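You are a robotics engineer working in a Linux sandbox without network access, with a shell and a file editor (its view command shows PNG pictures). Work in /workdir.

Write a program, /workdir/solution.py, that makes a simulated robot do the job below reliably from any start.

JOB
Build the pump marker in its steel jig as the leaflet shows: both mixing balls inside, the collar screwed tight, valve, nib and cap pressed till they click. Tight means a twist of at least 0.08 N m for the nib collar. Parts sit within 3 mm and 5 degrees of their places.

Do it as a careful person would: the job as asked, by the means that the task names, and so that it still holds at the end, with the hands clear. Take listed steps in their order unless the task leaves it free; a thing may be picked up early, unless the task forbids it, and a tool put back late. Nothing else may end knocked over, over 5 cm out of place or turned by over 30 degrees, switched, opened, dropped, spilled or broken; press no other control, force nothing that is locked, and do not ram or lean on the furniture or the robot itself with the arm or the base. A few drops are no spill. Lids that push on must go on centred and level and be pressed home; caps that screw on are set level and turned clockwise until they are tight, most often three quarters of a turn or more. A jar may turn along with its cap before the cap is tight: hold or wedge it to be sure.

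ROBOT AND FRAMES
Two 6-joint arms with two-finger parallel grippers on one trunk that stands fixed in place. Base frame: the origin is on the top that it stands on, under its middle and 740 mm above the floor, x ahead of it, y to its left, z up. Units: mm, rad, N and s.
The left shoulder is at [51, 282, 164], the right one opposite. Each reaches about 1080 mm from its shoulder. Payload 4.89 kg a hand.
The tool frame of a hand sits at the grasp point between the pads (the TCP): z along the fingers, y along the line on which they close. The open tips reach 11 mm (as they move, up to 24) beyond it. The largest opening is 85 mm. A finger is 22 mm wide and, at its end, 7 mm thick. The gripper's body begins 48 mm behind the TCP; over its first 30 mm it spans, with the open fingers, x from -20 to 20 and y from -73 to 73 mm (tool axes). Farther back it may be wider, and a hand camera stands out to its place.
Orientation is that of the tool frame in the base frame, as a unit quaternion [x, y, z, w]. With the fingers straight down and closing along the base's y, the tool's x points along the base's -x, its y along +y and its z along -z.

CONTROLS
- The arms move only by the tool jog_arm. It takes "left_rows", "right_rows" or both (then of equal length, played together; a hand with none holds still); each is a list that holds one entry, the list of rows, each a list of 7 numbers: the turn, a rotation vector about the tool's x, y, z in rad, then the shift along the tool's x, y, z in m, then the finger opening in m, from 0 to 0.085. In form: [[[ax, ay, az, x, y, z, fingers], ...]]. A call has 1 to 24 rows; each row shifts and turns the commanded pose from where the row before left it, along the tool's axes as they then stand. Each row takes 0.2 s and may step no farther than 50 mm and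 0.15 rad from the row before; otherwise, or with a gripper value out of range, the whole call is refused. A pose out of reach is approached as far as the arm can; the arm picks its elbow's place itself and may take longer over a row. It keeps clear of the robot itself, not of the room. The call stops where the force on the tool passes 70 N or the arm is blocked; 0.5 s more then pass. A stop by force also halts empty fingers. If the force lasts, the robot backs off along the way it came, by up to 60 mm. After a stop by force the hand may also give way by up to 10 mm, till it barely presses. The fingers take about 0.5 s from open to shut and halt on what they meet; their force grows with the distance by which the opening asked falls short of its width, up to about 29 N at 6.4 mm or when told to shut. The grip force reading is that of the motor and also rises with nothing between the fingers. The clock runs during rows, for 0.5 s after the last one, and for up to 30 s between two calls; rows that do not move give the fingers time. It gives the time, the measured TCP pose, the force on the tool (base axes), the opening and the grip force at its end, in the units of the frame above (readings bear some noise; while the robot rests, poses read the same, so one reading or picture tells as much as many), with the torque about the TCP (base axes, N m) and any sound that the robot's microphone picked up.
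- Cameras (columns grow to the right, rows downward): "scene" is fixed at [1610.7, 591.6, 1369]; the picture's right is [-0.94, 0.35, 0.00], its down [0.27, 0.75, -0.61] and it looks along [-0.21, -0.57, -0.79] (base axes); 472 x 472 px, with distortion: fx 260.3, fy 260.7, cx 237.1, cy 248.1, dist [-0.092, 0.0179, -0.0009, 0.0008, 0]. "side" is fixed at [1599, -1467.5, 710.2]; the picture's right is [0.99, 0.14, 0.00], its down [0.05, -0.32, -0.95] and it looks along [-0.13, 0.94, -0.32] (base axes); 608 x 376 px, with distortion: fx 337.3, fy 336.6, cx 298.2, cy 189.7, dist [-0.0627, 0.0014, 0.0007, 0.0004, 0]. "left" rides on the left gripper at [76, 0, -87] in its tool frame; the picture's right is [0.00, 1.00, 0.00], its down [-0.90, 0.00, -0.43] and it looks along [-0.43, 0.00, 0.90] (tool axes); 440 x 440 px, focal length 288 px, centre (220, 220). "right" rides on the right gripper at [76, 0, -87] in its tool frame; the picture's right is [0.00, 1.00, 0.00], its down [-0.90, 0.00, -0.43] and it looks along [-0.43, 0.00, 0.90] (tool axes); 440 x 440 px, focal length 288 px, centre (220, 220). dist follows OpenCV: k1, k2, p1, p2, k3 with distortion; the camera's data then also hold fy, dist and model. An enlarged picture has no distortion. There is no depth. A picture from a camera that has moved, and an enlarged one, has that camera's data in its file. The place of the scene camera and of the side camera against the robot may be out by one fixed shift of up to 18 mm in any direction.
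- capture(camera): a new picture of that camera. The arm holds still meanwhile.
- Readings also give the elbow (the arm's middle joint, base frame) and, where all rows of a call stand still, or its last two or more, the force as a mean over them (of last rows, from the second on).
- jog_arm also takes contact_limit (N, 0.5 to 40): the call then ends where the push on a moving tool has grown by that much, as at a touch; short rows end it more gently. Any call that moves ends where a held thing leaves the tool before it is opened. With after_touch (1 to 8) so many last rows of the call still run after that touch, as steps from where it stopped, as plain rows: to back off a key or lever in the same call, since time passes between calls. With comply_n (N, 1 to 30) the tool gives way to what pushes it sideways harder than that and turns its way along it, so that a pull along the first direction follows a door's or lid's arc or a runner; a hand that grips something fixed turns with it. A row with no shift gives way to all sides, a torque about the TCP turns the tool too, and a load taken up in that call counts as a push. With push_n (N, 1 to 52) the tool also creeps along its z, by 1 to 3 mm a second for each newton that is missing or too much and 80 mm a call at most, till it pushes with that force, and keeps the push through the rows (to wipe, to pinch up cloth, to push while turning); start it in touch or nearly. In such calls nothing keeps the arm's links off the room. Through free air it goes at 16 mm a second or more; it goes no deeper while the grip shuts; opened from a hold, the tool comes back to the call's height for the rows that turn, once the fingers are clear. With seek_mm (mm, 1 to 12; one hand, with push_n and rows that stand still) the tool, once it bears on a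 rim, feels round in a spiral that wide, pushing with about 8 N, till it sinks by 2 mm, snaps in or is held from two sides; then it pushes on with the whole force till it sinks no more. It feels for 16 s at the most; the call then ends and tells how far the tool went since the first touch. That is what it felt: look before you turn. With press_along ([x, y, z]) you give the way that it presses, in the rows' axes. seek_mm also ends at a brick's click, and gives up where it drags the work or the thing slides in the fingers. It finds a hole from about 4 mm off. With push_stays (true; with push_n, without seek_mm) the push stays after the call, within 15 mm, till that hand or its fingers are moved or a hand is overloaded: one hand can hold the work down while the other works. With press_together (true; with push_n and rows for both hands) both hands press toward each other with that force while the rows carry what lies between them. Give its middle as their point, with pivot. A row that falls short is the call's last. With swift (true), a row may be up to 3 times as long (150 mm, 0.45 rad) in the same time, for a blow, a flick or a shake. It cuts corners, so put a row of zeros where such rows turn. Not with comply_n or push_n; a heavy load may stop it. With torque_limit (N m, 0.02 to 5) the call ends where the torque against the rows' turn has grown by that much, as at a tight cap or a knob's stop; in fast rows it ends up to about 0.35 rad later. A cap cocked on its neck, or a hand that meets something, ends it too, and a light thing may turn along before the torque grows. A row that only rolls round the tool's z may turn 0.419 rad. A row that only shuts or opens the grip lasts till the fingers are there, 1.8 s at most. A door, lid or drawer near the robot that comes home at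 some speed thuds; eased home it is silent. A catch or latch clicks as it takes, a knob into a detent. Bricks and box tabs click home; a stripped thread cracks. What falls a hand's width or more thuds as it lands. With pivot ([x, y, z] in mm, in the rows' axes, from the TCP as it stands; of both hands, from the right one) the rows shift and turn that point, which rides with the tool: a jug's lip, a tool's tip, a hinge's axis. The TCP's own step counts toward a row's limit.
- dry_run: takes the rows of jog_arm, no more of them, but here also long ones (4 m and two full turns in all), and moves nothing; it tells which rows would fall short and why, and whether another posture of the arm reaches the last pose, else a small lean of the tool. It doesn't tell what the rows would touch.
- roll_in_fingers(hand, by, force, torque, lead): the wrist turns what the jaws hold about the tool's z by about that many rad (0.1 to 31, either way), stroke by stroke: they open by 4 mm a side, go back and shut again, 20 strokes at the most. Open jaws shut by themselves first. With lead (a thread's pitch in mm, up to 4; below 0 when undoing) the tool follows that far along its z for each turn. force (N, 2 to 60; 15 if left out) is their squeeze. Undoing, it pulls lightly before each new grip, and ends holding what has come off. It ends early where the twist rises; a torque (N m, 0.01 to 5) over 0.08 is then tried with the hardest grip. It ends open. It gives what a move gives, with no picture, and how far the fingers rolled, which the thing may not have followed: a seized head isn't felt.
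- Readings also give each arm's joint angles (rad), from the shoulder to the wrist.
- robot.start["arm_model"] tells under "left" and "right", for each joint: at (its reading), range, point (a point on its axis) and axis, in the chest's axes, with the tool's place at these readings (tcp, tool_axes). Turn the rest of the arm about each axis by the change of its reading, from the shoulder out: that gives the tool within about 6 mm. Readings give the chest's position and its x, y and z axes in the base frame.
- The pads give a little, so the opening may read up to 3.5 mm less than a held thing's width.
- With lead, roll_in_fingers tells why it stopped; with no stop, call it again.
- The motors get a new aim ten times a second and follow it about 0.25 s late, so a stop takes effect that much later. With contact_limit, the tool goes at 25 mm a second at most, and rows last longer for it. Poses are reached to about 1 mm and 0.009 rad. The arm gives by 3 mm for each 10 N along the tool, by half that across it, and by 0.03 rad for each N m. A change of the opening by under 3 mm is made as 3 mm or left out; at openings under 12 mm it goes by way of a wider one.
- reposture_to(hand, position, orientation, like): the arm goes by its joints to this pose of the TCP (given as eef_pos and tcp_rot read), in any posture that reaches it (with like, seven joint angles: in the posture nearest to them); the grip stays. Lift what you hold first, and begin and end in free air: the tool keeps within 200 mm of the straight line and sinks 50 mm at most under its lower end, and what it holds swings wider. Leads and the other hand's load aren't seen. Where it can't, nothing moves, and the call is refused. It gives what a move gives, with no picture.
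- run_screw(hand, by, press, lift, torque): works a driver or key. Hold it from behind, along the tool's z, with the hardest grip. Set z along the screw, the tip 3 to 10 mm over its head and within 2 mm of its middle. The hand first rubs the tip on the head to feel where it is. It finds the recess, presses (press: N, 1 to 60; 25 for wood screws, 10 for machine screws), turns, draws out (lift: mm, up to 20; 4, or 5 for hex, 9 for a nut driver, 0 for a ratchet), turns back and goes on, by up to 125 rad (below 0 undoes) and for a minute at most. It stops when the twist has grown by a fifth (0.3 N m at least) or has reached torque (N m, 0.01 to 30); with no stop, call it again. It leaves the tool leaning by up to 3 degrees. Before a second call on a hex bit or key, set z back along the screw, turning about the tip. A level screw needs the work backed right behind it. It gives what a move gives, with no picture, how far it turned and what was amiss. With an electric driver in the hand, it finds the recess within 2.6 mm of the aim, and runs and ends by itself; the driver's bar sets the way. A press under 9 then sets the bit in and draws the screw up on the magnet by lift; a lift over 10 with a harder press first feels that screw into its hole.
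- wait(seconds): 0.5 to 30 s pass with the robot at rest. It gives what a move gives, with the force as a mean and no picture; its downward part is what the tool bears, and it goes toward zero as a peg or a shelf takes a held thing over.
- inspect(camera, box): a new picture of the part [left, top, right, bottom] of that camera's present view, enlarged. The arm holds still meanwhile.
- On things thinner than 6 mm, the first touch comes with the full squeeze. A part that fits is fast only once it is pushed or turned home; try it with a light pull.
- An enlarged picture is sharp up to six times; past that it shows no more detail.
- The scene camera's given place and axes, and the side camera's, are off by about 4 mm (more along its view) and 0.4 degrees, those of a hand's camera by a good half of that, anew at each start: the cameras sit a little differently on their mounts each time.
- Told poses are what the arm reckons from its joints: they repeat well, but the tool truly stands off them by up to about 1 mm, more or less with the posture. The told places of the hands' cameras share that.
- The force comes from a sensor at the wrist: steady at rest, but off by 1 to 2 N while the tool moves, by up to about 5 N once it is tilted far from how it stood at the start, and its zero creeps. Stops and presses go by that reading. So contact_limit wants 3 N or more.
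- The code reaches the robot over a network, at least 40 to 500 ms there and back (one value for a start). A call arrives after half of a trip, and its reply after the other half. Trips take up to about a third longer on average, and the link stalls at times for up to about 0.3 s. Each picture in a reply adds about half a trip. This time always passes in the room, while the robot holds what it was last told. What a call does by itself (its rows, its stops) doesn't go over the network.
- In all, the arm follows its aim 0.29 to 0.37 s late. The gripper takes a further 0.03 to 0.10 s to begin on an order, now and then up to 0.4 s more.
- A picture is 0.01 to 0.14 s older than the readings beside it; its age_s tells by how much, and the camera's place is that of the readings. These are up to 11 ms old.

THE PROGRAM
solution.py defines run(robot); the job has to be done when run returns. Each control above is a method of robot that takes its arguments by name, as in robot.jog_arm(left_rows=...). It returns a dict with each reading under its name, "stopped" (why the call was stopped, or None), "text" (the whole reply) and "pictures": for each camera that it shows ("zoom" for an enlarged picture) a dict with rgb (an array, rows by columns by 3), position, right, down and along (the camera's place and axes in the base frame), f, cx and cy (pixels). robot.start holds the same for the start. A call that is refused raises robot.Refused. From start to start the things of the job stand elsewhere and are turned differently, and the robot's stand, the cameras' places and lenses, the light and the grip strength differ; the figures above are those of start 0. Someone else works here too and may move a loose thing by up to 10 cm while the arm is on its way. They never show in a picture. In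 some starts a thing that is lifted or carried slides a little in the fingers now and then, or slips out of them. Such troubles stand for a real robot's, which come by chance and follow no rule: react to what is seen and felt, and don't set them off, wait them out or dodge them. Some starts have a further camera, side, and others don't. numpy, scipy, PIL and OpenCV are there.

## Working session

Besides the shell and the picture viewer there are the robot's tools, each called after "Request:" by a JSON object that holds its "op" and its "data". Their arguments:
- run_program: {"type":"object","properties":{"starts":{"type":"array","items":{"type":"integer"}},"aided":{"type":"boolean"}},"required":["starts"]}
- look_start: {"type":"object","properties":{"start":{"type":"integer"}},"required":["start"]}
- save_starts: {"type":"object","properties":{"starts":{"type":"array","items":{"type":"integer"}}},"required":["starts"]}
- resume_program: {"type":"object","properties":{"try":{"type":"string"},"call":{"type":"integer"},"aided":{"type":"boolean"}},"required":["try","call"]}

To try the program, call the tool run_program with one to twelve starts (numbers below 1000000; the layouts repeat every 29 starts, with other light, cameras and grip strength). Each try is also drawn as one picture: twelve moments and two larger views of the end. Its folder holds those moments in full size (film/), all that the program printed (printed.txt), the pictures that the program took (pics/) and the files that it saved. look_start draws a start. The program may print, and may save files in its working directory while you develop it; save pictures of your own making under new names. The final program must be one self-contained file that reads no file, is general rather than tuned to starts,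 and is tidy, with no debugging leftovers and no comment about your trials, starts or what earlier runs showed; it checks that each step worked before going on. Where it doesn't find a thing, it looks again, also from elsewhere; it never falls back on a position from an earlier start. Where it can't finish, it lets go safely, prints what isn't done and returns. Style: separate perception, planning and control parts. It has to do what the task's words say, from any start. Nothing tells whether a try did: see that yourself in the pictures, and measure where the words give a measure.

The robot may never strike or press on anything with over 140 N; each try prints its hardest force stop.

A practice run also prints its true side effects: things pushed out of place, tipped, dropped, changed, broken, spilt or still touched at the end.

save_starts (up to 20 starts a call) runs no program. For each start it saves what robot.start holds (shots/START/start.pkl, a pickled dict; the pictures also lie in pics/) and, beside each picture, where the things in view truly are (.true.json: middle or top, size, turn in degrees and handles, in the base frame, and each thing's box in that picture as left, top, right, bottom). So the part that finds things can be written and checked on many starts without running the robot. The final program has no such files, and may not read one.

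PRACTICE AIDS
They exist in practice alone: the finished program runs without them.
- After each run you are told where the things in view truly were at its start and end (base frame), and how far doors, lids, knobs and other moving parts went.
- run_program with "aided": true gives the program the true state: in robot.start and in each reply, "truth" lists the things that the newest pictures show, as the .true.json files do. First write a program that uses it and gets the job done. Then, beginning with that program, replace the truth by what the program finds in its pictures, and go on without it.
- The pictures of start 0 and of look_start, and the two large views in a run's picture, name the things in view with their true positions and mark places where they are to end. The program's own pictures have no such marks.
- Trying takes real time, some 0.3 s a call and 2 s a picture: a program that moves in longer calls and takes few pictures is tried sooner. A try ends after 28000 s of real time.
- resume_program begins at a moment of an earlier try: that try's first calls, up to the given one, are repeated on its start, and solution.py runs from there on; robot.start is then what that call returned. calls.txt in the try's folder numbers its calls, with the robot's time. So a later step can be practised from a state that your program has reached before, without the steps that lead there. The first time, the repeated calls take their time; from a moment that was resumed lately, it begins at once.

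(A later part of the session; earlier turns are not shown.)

```bash
cd /workdir; ls; wc -l src/*; cat v/o1.txt; cat v/o2.txt; cat /tmp/bash_jobs.1000/25c7bceedfd7/rc
```

```text
bak
build.py
dev.py
dev_shape.py
dev_shape2.py
dev_shape3.py
devhooks.py
devlib.py
exp1.py
exp10.py
exp2.py
exp3.py
exp4.py
exp5.py
exp6.py
exp7.py
exp8.py
exp9.py
exp_common.py
lg.sh
lib0.py
mk.py
mont.py
par.sh
pics
runs
shots
show_truth.py
sm.sh
solution.py
src
start0
sub.py
t.py
t10.py
t11.py
t12.py
t13.py
t2.py
t3.py
t4.py
t5.py
t6.py
t7.py
t8.py
t9.py
trace.py
v
   131 src/00_base.py
   275 src/10_shapes.py
   188 src/20_fit.py
   291 src/22_search.py
    35 src/24_survey.py
    48 src/26_calibrate.py
    96 src/28_measure.py
   206 src/40_arm.py
   181 src/45_grasp.py
    49 src/47_regrasp.py
    54 src/48_looks.py
   162 src/50_control.py
    27 src/55_camera.py
   208 src/57_scout.py
   311 src/60_job.py
  2262 total
144 [293.217  -1.625   0.   ] [440.123 184.737   0.   ]
640 .....................XXXXX
595 .......................XXX
550 X........................X
505 X.......######............
460 ........######............
415 ........######..###.......
370 ........######..###.......
116 [294.437 -52.067   0.   ] [455.383 139.724   0.   ]
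640 XX......................XX
595 XX......................XX
550 XXX.....................XX
505 XXX......######..###.....X
460 XX.......######..###......
415 X........######...........
370 ..........................cat: /tmp/bash_jobs.1000/25c7bceedfd7/rc: No such file or directory
```

```bash
cd /workdir; cat src/00_base.py src/10_shapes.py src/40_arm.py
```

```text
"""Builds the pump marker in its steel jig.

The left hand does the work; its camera finds every part by fitting a model of the part's edges to
enlarged pictures. Lengths are in mm, angles in rad; a pose is a 4 x 4 matrix in the base frame.

The file has six parts: geometry, models of the things, perception, planning, control, and the job itself.
"""
import collections
import contextlib
import copy
import functools
import itertools
import math
from dataclasses import dataclass, replace

import cv2
import numpy as np
from scipy import ndimage
from scipy.spatial.transform import Rotation


# ======================================================================================================
# Geometry
# ======================================================================================================

UP = np.array([0.0, 0.0, 1.0])


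def unit(v):
    v = np.asarray(v, float)
    return v / np.maximum(np.linalg.norm(v, axis=-1, keepdims=True), 1e-12)


def turn(vector):
    return cv2.Rodrigues(np.asarray(vector, float))[0]


def turn_vector(rotation):
    return Rotation.from_matrix(rotation[:3, :3]).as_rotvec()


def frame(rotation=np.eye(3), position=(0.0, 0.0, 0.0)):
    pose = np.eye(4)
    pose[:3, :3], pose[:3, 3] = rotation, position
    return pose


def shift(x=0.0, y=0.0, z=0.0):
    return frame(position=(x, y, z))


def spin(angle):
    return frame(turn(UP * angle))


def inverse(pose):
    return np.linalg.inv(pose)


def carry(pose, points):
    return np.asarray(points, float) @ pose[:3, :3].T + pose[:3, 3]


def heading(angle):
    return np.array([math.cos(angle), math.sin(angle), 0.0])


def bearing(vector):
    return math.atan2(vector[1], vector[0])


def angle_between(a, b):
    return math.acos(float(np.clip(unit(a) @ unit(b), -1, 1)))


def wrap(angle, period=2 * math.pi):
    return (angle + period / 2) % period - period / 2


def tipped(tilt, towards):
    """The rotation that tips the z axis by `tilt` towards the given compass angle."""
    return turn(UP * towards) @ turn([0, tilt, 0])


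def aligning(a, b):
    """The smallest rotation that takes direction a to direction b."""
    axis = np.cross(a, b)
    return turn(unit(axis) * angle_between(a, b)) if np.linalg.norm(axis) > 1e-9 else np.eye(3)


def nudged(pose, twist):
    """The pose moved in its own axes by twist = (x, y, z, turn about x, y, z)."""
    return pose @ frame(turn(twist[3:6]), twist[:3])


def between(a, b, share):
    """The pose that lies this share of the straight way from a to b."""
    return frame(a[:3, :3] @ turn(share * turn_vector(inverse(a) @ b)), a[:3, 3] + share * (b[:3, 3] - a[:3, 3]))


def apart(a, b):
    """The distance and the angle between two poses."""
    return float(np.linalg.norm(a[:3, 3] - b[:3, 3])), float(np.linalg.norm(turn_vector(inverse(a) @ b)))


def raised(pose, height):
    return shift(z=height) @ pose


def downward(position, yaw=0.0):
    """The pose of the tool with its fingers straight down."""
    return frame(turn(UP * yaw) @ np.diag([-1.0, 1.0, -1.0]), position)


def box_distance(points, low, high):
    """Signed distance of points from a box that is aligned with the axes."""
    beyond = np.maximum(np.asarray(low) - points, points - np.asarray(high))
    return np.linalg.norm(np.maximum(beyond, 0), axis=-1) + np.minimum(beyond.max(axis=-1), 0)


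def segment_distance(points, a, b):
    share = np.clip((points - a) @ (b - a) / ((b - a) @ (b - a)), 0, 1)
    return np.linalg.norm(points - a - np.outer(share, b - a), axis=-1)


def box_points(low, high, gap):
    axes = [np.linspace(a, b, 2 + int((b - a) / gap)) for a, b in zip(low, high)]
    grid = np.stack(np.meshgrid(*axes, indexing="ij"), axis=-1)
    shell = np.ones(grid.shape[:3], bool)
    shell[1:-1, 1:-1, 1:-1] = False
    return grid[shell]


# ======================================================================================================
# Models of the things
# ======================================================================================================

class Lathe:
    """A round or six-sided solid about z. Its profile (r, z) runs outwards, up, and back inwards.

    Each point of the profile makes a rim, save the `plain` ones; `smooth` ones show only against the background.
    """

    CELL = 0.1
    RIM = 3.0

    def __init__(self, profile, six_sided=False, plain=(), smooth=()):
        self.profile = np.array(profile, float)
        self.six_sided, self.smooth = six_sided, smooth
        self.rims = [point for i, point in enumerate(self.profile) if point[0] > 0 and i not in plain + smooth]
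        self.low = self.profile[:, 1].min() - self.RIM
        size = (self.profile.max(axis=0) + self.RIM - [0, self.low]) / self.CELL
        solid = np.zeros((int(size[1]) + 1, int(size[0]) + 1), np.uint8)
        cv2.fillPoly(solid, [np.round((self.profile - [0, self.low]) / self.CELL).astype(np.int32)], 1)
        self.depth = (ndimage.distance_transform_edt(solid) * self.CELL).astype(np.float32)

    def radius_of(self, points):
        x, y = np.abs(points[..., 0]), np.abs(points[..., 1])
        return np.maximum(x, 0.5 * x + 0.8660254 * y) if self.six_sided else np.hypot(x, y)

    def contains(self, points):
        rows = np.clip((points[..., 2] - self.low) / self.CELL + 0.5, 0, self.depth.shape[0] - 1).astype(int)
        columns = np.minimum(self.radius_of(points) / self.CELL + 0.5, self.depth.shape[1] - 1).astype(int)
        return self.depth[rows, columns] > 2.5 * self.CELL

    def corners(self, r, z, count=24):
        if self.six_sided:
            count, r = 6, r / 0.8660254
        angles = (np.arange(count) + 0.5) * 2 * math.pi / count
        return np.c_[r * np.cos(angles), r * np.sin(angles), np.full(count, z)]

    def ring(self, r, z, gap):
        """Points and tangents round the solid at one point of its profile."""
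        if self.six_sided:
            ends = self.corners(r, z)
            return join(line_samples(a, b, gap) for a, b in zip(ends, np.roll(ends, -1, axis=0)))
        points = self.corners(r, z, max(8, int(2 * math.pi * r / gap)))
        return points, np.c_[-points[:, 1], points[:, 0], np.zeros(len(points))] / r

    def flanks(self, eye, gap):
        """Points and tangents of the other edges: a hexagon's corners, or where a round wall turns away."""
        lines = []
        for i in self.smooth:
            points, tangents = self.ring(*self.profile[i], gap)
            out, up = ((eye - points) * unit(points * [1, 1, 0])).sum(axis=1), eye[2] - points[:, 2]
            (r0, z0), (r1, z1) = np.diff(self.profile[i - 1:i + 2], axis=0)
            turning = (z0 * out - r0 * up) * (z1 * out - r1 * up) < 0
            lines.append((points[turning], tangents[turning]))
        for (r0, z0), (r1, z1) in zip(self.profile[:-1], self.profile[1:]):
            if math.hypot(r1 - r0, z1 - z0) < 0.7 * gap or z0 == z1 or max(r0, r1) <= 0:
                continue
            if self.six_sided:
                lines += [line_samples(a, b, gap) for a, b in zip(self.corners(r0, z0), self.corners(r1, z1))]
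            elif z1 > z0:
                cosine = (r0 + (r1 - r0) * (eye[2] - z0) / (z1 - z0)) / max(math.hypot(eye[0], eye[1]), 1e-6)
                for side in (-1, 1) if abs(cosine) < 1 else ():
                    out = heading(bearing(eye) + side * math.acos(cosine))
                    lines.append(line_samples(out * r0 + UP * z0, out * r1 + UP * z1, gap))
        return lines


def line_samples(a, b, gap):
    count = max(1, int(np.linalg.norm(b - a) / gap))
    return a + np.outer((np.arange(count) + 0.5) / count, b - a), np.tile(unit(b - a), (count, 1))


def join(pieces):
    return tuple(np.concatenate(column) for column in zip(*pieces))


class Shape:
    """A thing made of lathes. Its frame is at its middle, with z up as it sits in the finished marker.

    `bands` give its outside coarsely, from the foot upwards, as (from z, to z, radius, paint). `holds` are the
    walls that the fingers may take, as (from z, to z, radius). `rests` are the tilts in degrees at which it can
    lie or stand by itself, `leans` those at which it may be propped against something.
    """

    def __init__(self, name, lathes, bands, holds=(), rests=(0,), leans=()):
        self.name, self.bands, self.holds = name, bands, holds
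        self.rests, self.leans = list(np.radians(rests)), list(np.radians(leans))
        self.length = max(lathe.profile[:, 1].max() for lathe in lathes)
        self.radius = max(lathe.profile[:, 0].max() / (0.8660254 if lathe.six_sided else 1) for lathe in lathes)
        self.reach = math.hypot(self.length / 2, self.radius)
        self.lathes = lathes
        self.six_sided = any(lathe.six_sided for lathe in lathes)
        self.foot = UP * self.length / 2
        self.warp = np.eye(3)
        self._rims = {}
        steps = np.cumsum(np.minimum(0.4 * 1.15 ** np.arange(120), 2.0))
        self._steps = steps[steps < 2 * self.reach].astype(np.float32)
        self.band_corners = [(np.vstack([lathes[0 if i == 0 else -1].corners(radius, z, 16) for z in (low, high)])
                              - self.foot, paint) for i, (low, high, radius, paint) in enumerate(bands)]
        self.coarse_skin = self.skin(6.0)[0]

    def squeezed(self, across, width):
        """The shape as the fingers hold it if it is soft: narrowed to this width along the direction `across`."""
        other = copy.copy(self)
        other.warp = np.eye(3) - (1 - width / (2 * self.radius)) * np.outer(across, across)
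        return other

    def contains(self, points):
        return np.any([lathe.contains(points + self.foot) for lathe in self.lathes], axis=0)

    def distance(self, points):
        """Signed distance of points from the bands."""
        z = points[..., 2] + self.length / 2
        nearest = np.inf
        for i, (low, high, radius, _) in enumerate(self.bands):
            out = self.lathes[0 if i == 0 else -1].radius_of(points) - radius
            up = np.maximum(low - z, z - high)
            nearest = np.minimum(nearest, np.hypot(np.maximum(out, 0), np.maximum(up, 0))
                                 + np.minimum(np.maximum(out, up), 0))
        return nearest

    def skin(self, gap=4.0):
        """Points on the outside of the bands, with the index of each point's band."""
        return join((ring, np.full(len(ring), i))
                    for i, (low, high, radius, _) in enumerate(self.bands)
                    for z in np.linspace(low, high, 2 + int((high - low) / gap))
                    for ring in [self.lathes[0 if i == 0 else -1].ring(radius, z, gap)[0] - self.foot])

    def hides(self, points, eye):
        """Which of the points the thing itself hides from the eye (both in the thing's frame)."""
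        rays = points[:, None] + unit(eye - points)[:, None] * self._steps[None, :, None]
        return self.contains(rays).any(axis=1)

    def edges(self, eye, gap):
        """Points and tangents of the edges that the eye sees, about `gap` apart."""
        gap, eye = 1.25 ** round(math.log(gap, 1.25)), np.linalg.solve(self.warp, eye)
        if gap not in self._rims:
            self._rims[gap] = join(lathe.ring(r, z, gap) for lathe in self.lathes for r, z in lathe.rims)
        points, tangents = join([self._rims[gap]] + [line for lathe in self.lathes
                                                     for line in lathe.flanks(eye + self.foot, gap)])
        points = points - self.foot
        seen = ~self.hides(points, eye)
        return points[seen] @ self.warp, tangents[seen] @ self.warp


class Sphere(Shape):
    def __init__(self, name, radius):
        angles = np.linspace(0, math.pi, 25)
        super().__init__(name, [Lathe(np.c_[radius * np.sin(angles), radius * (1 - np.cos(angles))])],
                         [(0, 2 * radius, radius, "steel")], holds=[(radius - 0.3, radius + 0.3, radius)])
        self.reach = radius
        self.band_corners = [(self.skin(3.0)[0], "steel")]

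    def distance(self, points):
        return np.linalg.norm(points, axis=-1) - self.radius

    def skin(self, gap=4.0):
        points = unit(box_points([-self.radius] * 3, [self.radius] * 3, gap)) * self.radius
        return np.vstack([points, -UP * self.radius]), np.zeros(len(points) + 1, int)

    def edges(self, eye, gap):
        points, tangents = self.lathes[0].ring(self.radius, 0.0, gap)
        facing = aligning(UP, unit(eye))
        return points @ facing.T, tangents @ facing.T


class Outline:
    """A flat thing that is known by the border of one face."""

    def __init__(self, name, corners):
        self.name = name
        self.corners = np.array(corners, float)
        self.reach = float(np.linalg.norm(self.corners, axis=1).max())

    def edges(self, eye, gap):
        return join(line_samples(a, b, gap) for a, b in zip(self.corners, np.roll(self.corners, -1, axis=0)))


JIG = Shape("jig", [Lathe([(0, 0), (45, 0), (45, 29), (44, 30), (16.85, 30), (14.85, 28), (14.85, 6), (0, 6)],
                          six_sided=True)], [(0, 30, 45, "steel")])
BARREL = Shape("barrel", [
    Lathe([(0, 0), (13.4, 0), (14.45, 1), (14.45, 25.6), (0, 25.6)], six_sided=True, plain=(1,)),
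    Lathe([(0, 25), (14.15, 25), (14.15, 25.6), (14.15, 39.8), (14.15, 42), (14.15, 45.6), (14.15, 76.1), (14.15, 85),
           (12.2, 85), (12.2, 99), (10.1, 99), (9.4, 98), (9.4, 25.3), (0, 25.3)], plain=(1, 8, 11, 12))],
    [(0, 25.6, 14.45, "black"), (25.6, 39.8, 14.15, "white"), (39.8, 47, 14.15, "pink"), (47, 76.1, 14.15, "black"),
     (76.1, 85, 14.15, "white"), (85, 99, 12.5, "white")], holds=[(26.5, 85, 14.15)], rests=(0, 90), leans=(65,))
BALL = Sphere("ball", 6.0)
VALVE = Shape("valve", [Lathe([(0, 0), (7.9, 0), (9.05, 1.4), (9.05, 12.2), (12.1, 12.2), (12.1, 14.3), (7.45, 14.3),
                               (7.45, 22.4), (6.1, 22.4), (6.1, 16.5), (2, 16.5), (2, 21), (0, 21)], plain=(2, 9, 10))],
              [(0, 12.2, 9.05, "blue"), (12.2, 14.3, 12.1, "blue"), (14.3, 22.4, 7.45, "blue")],
              holds=[(1.4, 12.2, 9.05), (12.2, 14.3, 12.1), (14.3, 22.4, 7.45)], rests=(0, 74, 118, 180))
COLLAR = Shape("collar", [Lathe([(13.7, 0), (15.5, 0), (15.85, 0.5), (15.85, 16.7), (15.85, 19.2), (11.35, 19.2),
                                 (11.35, 45), (9.2, 45), (8.3, 44), (8.3, 16.5), (13, 16.5), (13, 1), (13.7, 0)],
                                plain=(2, 8, 9, 10, 11, 12))],
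               [(0, 19.2, 15.85, "black"), (19.2, 45, 11.35, "black")],
               holds=[(0.5, 19.2, 15.85), (19.2, 45, 11.35)], rests=(0, 100, 180))
NIB = Shape("nib", [Lathe([(0, 0), (7, 0), (8, 0.9), (8, 27.2), (7.3, 29.7), (5.3, 31.4), (2.4, 32), (0, 32)],
                          smooth=(3, 4, 5, 6))],
            [(0, 28, 8, "white"), (28, 32, 7.3, "white")], holds=[(1, 27, 8)], rests=(0, 90))
CAP = Shape("cap", [Lathe([(13, 0), (15.4, 0), (15.4, 47.2), (14.6, 48), (0, 48), (0, 46), (11.6, 46), (11.6, 1.4),
                           (13, 0)], plain=(6, 8))], [(0, 48, 15.4, "pink")], holds=[(0, 47, 15.4)], rests=(0, 90, 180))

BOARD_TOP = 8.0
BOARD = Outline("board", [(x, y, BOARD_TOP) for x, y in ((-75, -100), (75, -100), (75, 100), (-75, 100))])
RING = Shape("ring", [Lathe([(0, 0), (5, 0), (5, 7), (0, 7)])], [(0, 7, 5, "black")])
RING_PLACES = [(44.0, -65.0, BOARD_TOP + 3.5), (44.0, -22.5, BOARD_TOP + 3.5)]
LEAFLET_LEAN = 0.5
LEAFLET_HEIGHT, LEAFLET_DEPTH = 265.0, 193.0
LEAFLET = Outline("leaflet", [(-z * math.tan(LEAFLET_LEAN), y, z) for y, z in
                              ((-210, 0), (210, 0), (210, LEAFLET_HEIGHT), (-210, LEAFLET_HEIGHT))])


# The hand, in the tool's frame.
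CAMERA_MOUNT = frame(turn([0, -0.445, 0]) @ turn(UP * math.pi / 2), (76.0, 0.0, -87.0))
PAD_HALF_WIDTH, PAD_LENGTH = 11.0, 37.5


def tip_depth(opening):
    """How far the fingertips reach beyond the TCP."""
    return 24 - 57.15 + math.sqrt(57.15 ** 2 - (opening / 2 - 6.2) ** 2)


def finger_boxes(opening):
    tip, half = tip_depth(opening), opening / 2
    one = [((-PAD_HALF_WIDTH, half, tip - PAD_LENGTH), (PAD_HALF_WIDTH, half + 7, tip)),
           ((-7.5, half + 7, tip - PAD_LENGTH), (7.5, half + 14, tip - 7)),
           ((-15, half, tip - 50), (15, half + 21, tip - PAD_LENGTH)),
           ((-18, max(half - 8, min(half, 9)), -48), (18, min(half + 43, 75), tip - 45))]
    return one + [((low[0], -high[1], low[2]), (high[0], -low[1], high[2])) for low, high in one]


BODY_BOXES = [((-20, -73, -103), (20, 73, -48)), ((-38, -38, -160), (38, 38, -100)),
              ((-56, -22, -125), (-30, 22, -84)), ((60, -15, -120), (100, 15, -84)), ((37, -6, -130), (75, 6, -105))]
WRIST_BOX = ((-55, -55, -300), (55, 55, -150))
OTHER_HAND = Outline("right hand", [(0, 0, -300), (100, 75, 0)])


@dataclass(eq=False)
class Thing:
    shape: object
    pose: np.ndarray
    score: float = 0.0

    @property
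    def position(self):
        return self.pose[:3, 3]

    @property
    def axis(self):
        return self.pose[:3, 2]

    @property
    def foot(self):
        return carry(self.pose, -self.shape.foot)

    @property
    def top(self):
        return carry(self.pose, self.shape.foot)

    def distance(self, points):
        """Signed distance of points (base frame) from the thing."""
        local = carry(inverse(self.pose), points)
        if self.shape is BOARD:
            return box_distance(local, BOARD.corners[0] - 30 * UP, BOARD.corners[2])
        if self.shape is OTHER_HAND:
            return np.min([box_distance(local, *box) for box in finger_boxes(85) + BODY_BOXES + [WRIST_BOX]], axis=0)
        if self.shape is LEAFLET:
            face = local @ [math.cos(LEAFLET_LEAN), 0, math.sin(LEAFLET_LEAN)]
            back = (local + [LEAFLET_DEPTH, 0, 0]) @ [-0.985, 0, 0.175]
            section = np.maximum.reduce([face, back, local[..., 2] - LEAFLET_HEIGHT])
            return box_distance(np.stack([section, local[..., 1]], axis=-1), (-np.inf, -211), (0, 211))
        return self.shape.distance(local)


# ======================================================================================================
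# Planning
# ======================================================================================================

ARM_ORIGIN = np.array([60.0, 420.0, 163.8])
UPPER_ARM, FOREARM, WRIST_ASIDE, WRIST_LINK, WRIST_TO_TCP = 425.0, 392.0, 134.0, 100.0, 242.2
JOINT_RANGES = np.array([(-2.967, 2.967), (-1.658, 1.955), (0.035, 2.862), (-1.152, 4.765), (-2.967, 2.967),
                         (-3.054, 3.054)])
ARM_GAP = 5.0
HAND_HULL = np.concatenate([box_points(low, high, 40.0) for low, high in finger_boxes(85) + BODY_BOXES])


def joints_for(pose):
    """The left arm's joint angles for a pose of its tool, or None where it is out of easy reach."""
    x, z = pose[:3, 0], pose[:3, 2]
    wrist = pose[:3, 3] - WRIST_TO_TCP * z - ARM_ORIGIN
    span = math.hypot(wrist[0], wrist[1])
    if span < 1.5 * WRIST_ASIDE:
        return None
    swing = bearing(wrist) + math.asin(WRIST_ASIDE / span)
    out, side = heading(swing), heading(swing + math.pi / 2)
    link = unit(np.cross(z, side))
    ahead, above = (wrist - WRIST_LINK * link) @ out, (wrist - WRIST_LINK * link)[2]
    cosine = (ahead ** 2 + above ** 2 - UPPER_ARM ** 2 - FOREARM ** 2) / (2 * UPPER_ARM * FOREARM)
    if abs(cosine) > 0.96 or abs(z @ side) > 0.95:
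        return None
    elbow = math.acos(cosine)
    shoulder = math.atan2(ahead, above) - math.atan2(FOREARM * math.sin(elbow), UPPER_ARM + FOREARM * cosine)
    joints = np.array([-swing, shoulder, elbow, shoulder + elbow + math.atan2(link[2], link @ out),
                       math.pi / 2 + math.asin(z @ side), math.atan2(np.cross(link, x) @ z, -link @ x)])
    return joints if np.all((joints > JOINT_RANGES[:, 0] + 0.1) & (joints < JOINT_RANGES[:, 1] - 0.1)) else None


def posture(joints):
    """The tool's pose at these joint angles, and the arm's links from the upper arm on, as (end, end, radius)."""
    out, side = heading(-joints[0]), heading(math.pi / 2 - joints[0])
    bend, pitch = joints[1] + joints[2], joints[3] - joints[1] - joints[2]
    elbow = ARM_ORIGIN + UPPER_ARM * (math.sin(joints[1]) * out + math.cos(joints[1]) * UP)
    first = elbow + FOREARM * (math.sin(bend) * out + math.cos(bend) * UP)
    link = math.cos(pitch) * out + math.sin(pitch) * UP
    z = math.sin(joints[4]) * np.cross(side, link) - math.cos(joints[4]) * side
    x = turn(-z * joints[5]) @ -link
    second = first - WRIST_ASIDE * side
    wrist = second + WRIST_LINK * link
    links = [(ARM_ORIGIN - 138 * side, elbow - 138 * side, 46), (elbow, first, 42), (first, second, 44),
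             (second - 20 * link, wrist, 44), (wrist - 20 * z, wrist + 90 * z, 44)]
    return frame(np.column_stack([x, np.cross(z, x), z]), wrist + WRIST_TO_TCP * z), links


def balls_along(links):
    """Centres and radii of balls that cover the links."""
    return join((centres, np.full(len(centres), radius)) for a, b, radius in links
                for centres in [np.linspace(a, b, 2 + int(np.linalg.norm(b - a) / 28))])


def self_room(pose, links):
    """How much farther than the robot insists on the hand stays from its own arm's foot, shoulder and long links."""
    (shoulder, upper_end, _), (elbow, fore_end, _) = links[:2]
    zones = [(ARM_ORIGIN * [1, 1, 0], ARM_ORIGIN, 87), (ARM_ORIGIN, shoulder, 85), (shoulder, upper_end, 85),
             (elbow, fore_end, 57)]
    hull = carry(pose, HAND_HULL)
    return min(segment_distance(hull, a, b).min() - radius for a, b, radius in zones)


@functools.lru_cache(maxsize=None)
def hand_points(opening):
    """Points on the hand (tool frame), each with the room that it wants beyond that of the fingertips."""
    fingers = [(box_points(low, high, 3.0 if high[2] > 0 else 6.0)) for low, high in finger_boxes(opening)]
    body = [box_points(low, high, 12.0) for low, high in BODY_BOXES]
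    points = np.concatenate(fingers + body)
    return points, np.clip(0.1 * (tip_depth(opening) - 10 - points[:, 2]), 0, 8)


class World:
    """What is known of the things on the bench. The stack is the jig with the parts that sit on it."""

    NEAR = 40.0
    RACK_FROM_BOARD = np.array([-125.0, 355.0, 260.0])

    def __init__(self):
        self.things = []
        self.stack = []
        self.failed_grasps = []

    def one(self, shape):
        return next((thing for thing in self.things if thing.shape is shape), None)

    def loose(self, shape):
        return [thing for thing in self.things if thing.shape is shape and thing not in self.stack]

    def forget(self, thing):
        self.things = [kept for kept in self.things if kept is not thing]
        self.stack = [kept for kept in self.stack if kept is not thing]

    def solids(self, but=None):
        return [thing for thing in self.things if isinstance(thing.shape, Shape) and thing is not but]

    def stack_top(self):
        return max(thing.top[2] for thing in self.stack)

    def move_stack(self, jig_pose):
        change = jig_pose @ inverse(self.stack[0].pose)
        for thing in self.stack:
            thing.pose = change @ thing.pose

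    def failures_near(self, pose):
        """The extra cost of a grasp that is like others that have failed."""
        return sum(2.0 for failed in self.failed_grasps if apart(failed, pose)[0] < 15 and apart(failed, pose)[1] < 0.3)

    def without(self, thing):
        other = copy.copy(self)
        other.forget(thing)
        return other

    def distance(self, points, ignore=()):
        """How far each point is from the bench and the things on it (at most NEAR)."""
        nearest = np.minimum(points[..., 2], self.NEAR)
        for thing in self.things:
            if thing not in ignore:
                near = np.abs(points - thing.position).max(axis=-1) < thing.shape.reach + self.NEAR
                if near.any():
                    nearest[near] = np.minimum(nearest[near], thing.distance(points[near]))
        return nearest

    def arm_room(self, joints):
        """How far the arm's links stay from the bench, the things, its own hand and the rack of prints on the left."""
        pose, links = posture(joints)
        centres, radii = balls_along(links)
        nearest = centres[:, 2]
        for thing in self.things:
            nearest = np.minimum(nearest, thing.distance(centres))
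        if self.one(BOARD) is not None:
            x, y, z = (centres - self.one(BOARD).position - self.RACK_FROM_BOARD).T
            nearest = np.minimum(nearest, np.maximum(np.maximum((np.abs(x) - y) / math.sqrt(2), -y), -z))
        return float(min((nearest - radii).min(), self_room(pose, links)))

    def room(self, pose, opening, ignore=(), load=None):
        """The least gap round the hand and its load (points in the tool's frame); negative if the arm lacks room."""
        joints = joints_for(pose)
        spare = -math.inf if joints is None else self.arm_room(joints) - ARM_GAP
        if spare < 0:
            return spare
        points, wanted = hand_points(round(opening))
        gap = (self.distance(carry(pose, points), ignore) - wanted).min()
        return float(gap if load is None else min(gap, self.distance(carry(pose, load), ignore).min()))


def sweep(start, goal):
    """Poses from start to goal, evenly through the joint angles."""
    first, last = joints_for(start), joints_for(goal)
    if first is None or last is None:
        return None
    count = 1 + int(max(np.abs(last - first).max() / 0.11, apart(start, goal)[0] / 35))
    return [posture(first + (last - first) * k / count)[0] for k in range(1, count)] + [goal]


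def straight(start, goal, step=15.0):
    distance, angle = apart(start, goal)
    count = 1 + int(max(distance / step, angle / 0.1))
    return [between(start, goal, k / count) for k in range(1, count + 1)]


def plan_route(world, start, goal, opening, load=None):
    """Poses that lead from start to goal, over the things where they are in the way; None if there are none."""
    def room(poses):
        return min(world.room(pose, opening, load=load) for pose in poses)

    def over(pose, level):
        return raised(pose, max(level - pose[2, 3], 0))

    middle = downward((520, 120, 330))
    for wanted in (25.0, 8.0):
        for level, by_middle in [(level, by) for by in (False, True) for level in (0, 90, 150, 210, 270, 340)]:
            leave, arrive = over(start, level), over(goal, level)
            stops = [leave, middle, arrive] if by_middle else [leave, arrive]
            legs = [sweep(a, b) for a, b in zip(stops[:-1], stops[1:])]
            if any(leg is None for leg in legs):
                continue
            across = [pose for leg in legs for pose in leg]
            ends = room([start]), room([goal])
            allowed = [min(wanted, ends[0] - 0.5 + 0.15 * apart(start, pose)[0], ends[1] - 0.5 + 0.15 * apart(goal, pose)[0])
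                       for pose in across]
            if (all(room([pose]) >= least for pose, least in zip(across, allowed))
                    and room(straight(start, leave)) >= min(ends[0] - 0.5, 3) and room(straight(arrive, goal)) >= min(ends[1] - 0.5, 3)):
                return [leave] + across + [goal]
    return None


def viewpoint(point, distance, yaw, slant):
    """A tool pose whose camera sees the point, clear of the fingers, from `slant` off the vertical."""
    inner = min(slant, 0.3)
    pose = downward((0, 0, 0), yaw) @ frame(turn([0, inner - slant, 0]))
    eye = CAMERA_MOUNT[:3, 3] + distance * np.array([-math.sin(inner), 0, math.cos(inner)])
    return shift(*(point - carry(pose, eye))) @ pose


PARKED = downward((411.0, -321.0, 470.0), 1.4)


def watching(point):
    """Where the right hand stays to watch the point between its open fingers; its upper arm stays well back."""
    way = point - PARKED[:3, 3]
    eye_height = point[2] + (math.hypot(way[0], way[1]) + CAMERA_MOUNT[0, 3]) / math.tan(0.8)
    return downward((*PARKED[:2, 3], max(eye_height + CAMERA_MOUNT[2, 3], 280.0)), bearing(way))
```

```bash
cd /workdir; cat src/45_grasp.py src/47_regrasp.py src/48_looks.py
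```

```text
LEAST_GAP = 1.0
LEAST_PLAY = 7.0
APPROACH = 90.0


@dataclass
class Goal:
    """Where a part is to come to rest, and from how far above that it may be let go."""
    pose: np.ndarray
    early: float = 0.0


@dataclass
class Move:
    """A pose of the tool at which it takes or leaves a part, and how far the fingers are open there."""
    pose: np.ndarray
    opening: float
    width: float
    cost: float = 0.0


@functools.lru_cache(maxsize=None)
def grips_at(shape, slant):
    """Ways to hold a shape with the fingers closing along its y axis and pointing `slant` off its -z axis.

    Gives the tool's axes in the shape's frame and, for each of its holds, the width, the places of the TCP and
    what each costs: the longer and the farther inside the pads the line of contact is, the less.
    """
    along = np.array([-math.sin(slant), 0, -math.cos(slant)])
    axes = np.column_stack([np.cross([0, 1, 0], along), [0, 1, 0], along])
    step = max(1.0, shape.length / 24)
    tips = np.stack(np.meshgrid(np.arange(-16, 10, 1.0), [0.0], np.arange(-8, shape.length + 10, step)), -1).reshape(-1, 3)

    def inside(points, pad_tips):
        local = (points[None] - pad_tips[:, None]) @ axes
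        return np.minimum(np.minimum(-local[..., 2], PAD_LENGTH + local[..., 2]), PAD_HALF_WIDTH - np.abs(local[..., 0]))

    grips = []
    for low, high, radius in shape.holds:
        heights = np.arange(low + 0.25, high, 0.5)
        depth = inside(np.outer(heights, UP), tips)
        tips_here, depth = tips[depth.max(axis=1) > 2.2], depth[depth.max(axis=1) > 2.2]
        places = tips_here - shape.foot - along * tip_depth(2 * radius)
        skin = (shape.skin(10.0)[0][None] - places[:, None]) @ axes
        good = np.min([box_distance(skin, *box).min(axis=1) for box in BODY_BOXES[:1] + finger_boxes(2 * radius)[3::4]], axis=0) > 4
        for bottom, top, wider, _ in shape.bands:
            if wider > radius + 0.1:
                half = math.sqrt(wider ** 2 - radius ** 2) + (6 if shape.six_sided else 0)
                good &= inside(box_points((-half, 0, bottom), (half, 0, top), 1.5), tips_here).max(axis=1) < -0.8
        touching = depth > 0.7
        middle = touching @ heights / touching.sum(axis=1)
        off_centre = np.abs((np.outer(middle, UP) - tips_here) @ axes[:, 0])
        costs = (-0.12 * np.minimum(0.5 * touching.sum(axis=1), 16) - 0.5 * np.minimum(depth.max(axis=1), 5)
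                 + 0.01 * np.abs(middle - shape.length / 2) + 0.03 * off_centre)
        grips.append((2 * radius, places[good], costs[good]))
    return axes, grips


@functools.lru_cache(maxsize=None)
def fingertip_points(width):
    """A few points on the fingertips (tool frame), both shut on this width and opened just enough to let go."""
    points = []
    for opening in (width, width + LEAST_PLAY):
        tip = tip_depth(opening)
        points += [(x, side * (opening / 2 + out), tip - back) for side in (-1, 1) for out in (0, 7)
                   for x, back in ((-11, 0), (-5.5, 0), (0, 0), (5.5, 0), (11, 0), (-11, 7), (11, 7))]
    return np.array(points)


def fingertip_gaps(world, axes, places, width, ignore=()):
    """The gap round the fingertips for many places of the TCP at once."""
    return world.distance(places[:, None] + fingertip_points(width) @ axes.T, ignore).min(axis=1)


def awkwardness(world, pose):
    """What a pose of the tool costs for its tilt and the arm's posture; None where the arm can't take it."""
    joints = joints_for(pose)
    if joints is None or world.arm_room(joints) < ARM_GAP:
        return None
    return (0.8 * angle_between(pose[:3, 2], -UP) ** 2 + 6 * pose[2, 1] ** 2 + 1.5 * math.cos(joints[4]) ** 2
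            + 0.1 * abs(joints[5]) + 0.5 * max(-pose[2, 0], 0))


def widest_opening(world, poses, width, ignore=()):
    """The widest useful opening that leaves room at all of these poses, or None."""
    def room(opening):
        return min(world.room(pose, opening, ignore) for pose in poses)

    least = room(width + LEAST_PLAY)
    if least < LEAST_GAP:
        return None
    return next((width + play for play in (18, 12) if room(width + play) >= min(least, 4) - 0.2), width + LEAST_PLAY)


def plan_release(world, shape, held, width, goals, ignore=(), extra_cost=lambda pose: 0.0):
    """The handiest Move that leaves a held part (its pose in the tool's frame) at one of the goals, or None."""
    spins = np.arange(6) * math.pi / 3 if shape.six_sided else np.arange(24) * math.pi / 12 - bearing(inverse(held)[:3, 1])
    options = [(cost + extra_cost(pose), pose, goal.early)
               for goal in goals for angle in spins for pose in [goal.pose @ spin(angle) @ inverse(held)]
               if pose[2, 2] < 0.2 for cost in [awkwardness(world, pose)] if cost is not None]
    for cost, pose, early in sorted(options, key=lambda option: option[0])[:8]:
        for height in np.arange(0, early + 0.1, 1.0):
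            at = raised(pose, height)
            if world.room(at, width, ignore) >= LEAST_GAP:
                ways = [at, raised(at, 15), raised(at, 45), at @ shift(z=-20), at @ shift(z=-50)]
                opening = widest_opening(world, ways, width, ignore)
                if opening is not None:
                    return Move(at, opening, width, cost)
    return None


def grasps_across(world, part, goals):
    """Yields (cost, kind, tool pose, width) for the best few grasps by the part's walls from each direction."""
    shape, others = part.shape, [part]
    uppermost = bearing(part.pose[2, :3]) if abs(part.axis[2]) < 0.99 else 0.0
    for slant in np.radians(np.arange(0, 181, 15)):
        axes, grips = grips_at(shape, slant)
        for width, places, costs in grips:
            late = np.full(len(places), np.inf)
            for goal, angle in [(goal, angle) for goal in goals for angle in (0, math.pi)]:
                end = goal.pose @ spin(angle)
                if (end[:3, :3] @ axes)[2, 2] < 0.1:
                    for height in np.linspace(goal.early, 0, 4):
                        gaps = fingertip_gaps(world, end[:3, :3] @ axes, carry(raised(end, height), places), width, others)
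                        cost = 0.3 * height + 0.8 * angle_between((end[:3, :3] @ axes)[:, 2], -UP) ** 2
                        late = np.where(gaps >= LEAST_GAP + 0.3, np.minimum(late, cost + 0.3 * np.maximum(3 - gaps, 0)), late)
            places, costs = places[np.isfinite(late)], (costs + late)[np.isfinite(late)]
            for angle in uppermost + np.arange(24) * math.pi / 12 if len(places) else ():
                start = part.pose @ spin(angle)
                turned = start[:3, :3] @ axes
                if turned[2, 2] > -0.45 or abs(turned[2, 1]) > 0.55:
                    continue
                gaps = fingertip_gaps(world, turned, carry(start, places), width, others)
                total = np.where(gaps >= LEAST_GAP + 0.3, costs + 0.4 * np.maximum(2.5 - gaps, 0), np.inf)
                for k in [k for k in np.argsort(total)[:3] if np.isfinite(total[k])]:
                    for camera_under in (False, True):
                        pose = frame(turned, carry(start, places[k])) @ spin(math.pi * camera_under)
                        extra = awkwardness(world, pose)
                        if extra is not None:
                            view = 0.8 * math.sin(slant) * camera_under
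                            yield total[k] + extra + view, (slant, camera_under, width), pose, width


def grasps_lengthwise(world, part):
    """Yields (cost, kind, tool pose, width) for grasps of a short, lying part by its two ends."""
    shape = part.shape
    if shape is BALL or shape.length > 60 or abs(part.axis[2]) > 0.55:
        return
    down = unit(np.cross(part.axis, np.cross(part.axis, UP)))
    for lean, side, depth, aside in itertools.product((0, -0.3, 0.3), (1, -1), (5.5, 4, 2.5), (0, -3, 3, -6, 6)):
        along, across = turn(part.axis * lean) @ down, side * part.axis
        pose = frame(np.column_stack([np.cross(across, along), across, along]), part.position)
        pose = pose @ shift(aside, 0, depth - tip_depth(shape.length))
        extra = awkwardness(world, pose)
        if extra is not None:
            yield extra + 0.2 * abs(aside) - 0.4 * depth, (lean, side), pose, shape.length


def plan_grasp(world, part, goals, lengthwise=False):
    """The best Move that takes the part so that it can be left at one of the goals, or None."""
    options = grasps_lengthwise(world, part) if lengthwise else grasps_across(world, part, goals)
    found, tried = [], collections.Counter()
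    for cost, kind, pose, width in sorted(((cost + world.failures_near(pose), kind, pose, width)
                                           for cost, kind, pose, width in options), key=lambda option: option[0]):
        if len(found) >= 20 or any(cost > move.cost for move in found):
            break
        if tried[kind] >= 4 or world.room(pose, width, [part]) < LEAST_GAP:
            continue
        ways = [pose @ shift(z=-back) for back in (0, 8, 20, 40, 65, APPROACH)]
        opening = widest_opening(world, ways, width)
        if opening is None or min(world.room(raised(pose, up), width, [part]) for up in (10, 30, 60)) < LEAST_GAP:
            continue
        release = plan_release(world, part.shape, inverse(pose) @ part.pose, width, goals, [part])
        tried[kind] += 1
        if release is not None:
            aside = world.room(raised(pose, 5), width + LEAST_PLAY, [part])
            leaving = release.cost - 0.8 * angle_between(release.pose[:3, 2], -UP) ** 2
            found.append(Move(pose, opening, width, cost + leaving + 0.3 * max(6 - aside, 0)))
    return min(found, key=lambda move: move.cost, default=None)


def free_spots(world):
    """Two level places on or round the board, the roomier first."""
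    board = world.one(BOARD)
    x, y = np.meshgrid(np.arange(-60, 106, 15.0), np.arange(-240, 181, 15.0))
    spots = np.c_[x.ravel(), y.ravel(), np.zeros(x.size)] + board.position
    spots[:, 2] = ground_level(board, spots)
    room = 1.3 * np.abs(box_distance(carry(inverse(board.pose), spots)[:, :2], BOARD.corners[0, :2], BOARD.corners[2, :2]))
    for thing in world.things:
        if thing is not board:
            tall = thing.shape is LEAFLET or thing.position[2] > 45
            room = np.minimum(room, thing.distance(spots + 10 * UP) * (0.55 if tall else 1))
    room = np.minimum(room, 85) - 0.06 * np.linalg.norm(spots - board.position - [20, -20, 0], axis=1)
    first, *others = spots[np.argsort(-room)]
    return first, next(spot for spot in others if np.linalg.norm(spot - first) > 60)


def rests_at(shape, spot, tilts):
    """Goals that put a shape down at this spot at these tilts, pointing in various directions."""
    return [Goal(frame(rotation, spot - UP * (shape.skin(1.5)[0] @ rotation.T)[:, 2].min()), 2.0)
            for tilt in tilts for towards in np.radians([0, -90, 180, 90, -45, -135, 45, 135])
            for rotation in [tipped(tilt, towards)]]


def plan_regrasp(world, part, goals):
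    """A grasp and a place to lay the part down, from where it can best be taken to the goals; None if there is none."""
    shape, without_it = part.shape, world.without(part)
    lying = [tilt for tilt in shape.rests if math.sin(tilt) > 0.5]
    spots = free_spots(without_it)
    handy = (rest for spot in spots for rest in rests_at(shape, spot, lying[:1])
             if plan_grasp(without_it, Thing(shape, rest.pose), goals) is not None)
    for rest in itertools.chain(handy, rests_at(shape, spots[0], lying[::-1])):
        grasp = plan_grasp(world, part, [rest]) or plan_grasp(world, part, [rest], lengthwise=True)
        if grasp is not None:
            return grasp, rest
    return None


def plan_set_down(world, load, width):
    """A Move that puts a held part down somewhere free: as it can rest, or else as it hangs with the fingers down."""
    spots = free_spots(world)
    for spot, early in itertools.product(spots, (2.0, 12.0)):
        goals = [replace(goal, early=early) for goal in rests_at(load.shape, spot, load.shape.rests)]
        release = plan_release(world, load.shape, load.pose, width, goals)
        if release is not None:
            return release
    lowest = max(carry(load.pose, load.shape.coarse_skin)[:, 2].max(), tip_depth(width) + 3)
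    return Move(downward(spots[0] + UP * lowest), width + 12, width)


def close_views(world, thing, slants):
    """Poses of the tool from which the camera sees a thing closely, one for each slant if there is room.

    Slants count from the vertical, along the thing's axis, one way or the other by their sign.
    """
    ahead = bearing(thing.axis) if abs(thing.axis[2]) < 0.95 else math.pi / 2
    poses = []
    for slant in slants:
        options = []
        for yaw, farther in itertools.product(np.arange(-11, 13) * math.pi / 12, (0, 90)):
            pose = viewpoint(thing.position, 230 + thing.shape.reach + farther, yaw, abs(slant))
            cost = awkwardness(world, pose)
            if cost is not None:
                aside = abs(wrap(yaw - ahead - math.pi * (slant < 0))) if slant else 0.0
                options.append((0.3 * cost + aside + farther / 150, pose))
        for _, pose in sorted(options, key=lambda option: option[0]):
            line = np.linspace(thing.position, carry(pose, CAMERA_MOUNT[:3, 3]), 40)[3:]
            if world.distance(line, world.stack if thing in world.stack else [thing]).min() > 4 and world.room(pose, 85) > 15:
                poses.append(pose)
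                break
    return poses


def blindness(world, pose, load, width):
    """What a pose of the tool costs because the two cameras then make out the foot of its load badly."""
    near, far = (carry(hand, CAMERA_MOUNT[:3, 3]) for hand in (pose, world.one(OTHER_HAND).pose))
    part = Thing(load.shape, pose @ load.pose)
    skin = carry(part.pose, part.shape.coarse_skin)
    low = skin[skin[:, 2] < part.foot[2] + 12]
    limbs = balls_along(posture(joints_for(pose))[1])
    hidden = [hand_hides(pose, width, far - gap * UP, points) | limbs_hide(*limbs, far - gap * UP, points)
              for points, gap in itertools.product((low, low - 25 * UP), (25, 55))]
    return 4 * np.mean(hidden) + 2 * max(abs(unit(near - part.foot) @ unit(far - part.foot)) - 0.6, 0)


def upright_pose(world, tips, opening):
    """A pose of the tool with its fingers straight down and their tips at this point."""
    for yaw in (-0.7, 0.0, -1.4, 0.7):
        pose = downward(tips + UP * tip_depth(opening), yaw)
        if world.room(pose, opening, world.stack) > 10:
            return pose
    return None


HALVES = [(0, 10, 230, 240), (210, 10, 440, 240)]
SURVEY_ROUNDS = [
    [(downward((x, y, 350)), HALVES) for x, y in ((430, 230), (600, 230), (600, -20), (430, -20))]
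    + [(downward((480, -30, 380), 0.05 - math.pi), [None])],
    [(downward((430, y, 400), yaw), HALVES) for yaw, y in ((-1.57, -20), (-1.57, 230), (1.57, 230))],
    [(viewpoint(np.array([x, y, 0.0]), 480, yaw, slant), HALVES) for x, y, yaw, slant in (
        (560, 500, 1.7, 0.6), (300, 450, 2.2, 0.65), (330, 100, 2.8, 0.5), (330, -200, -2.2, 0.5), (600, -300, -1.4, 0.6))],
]
```

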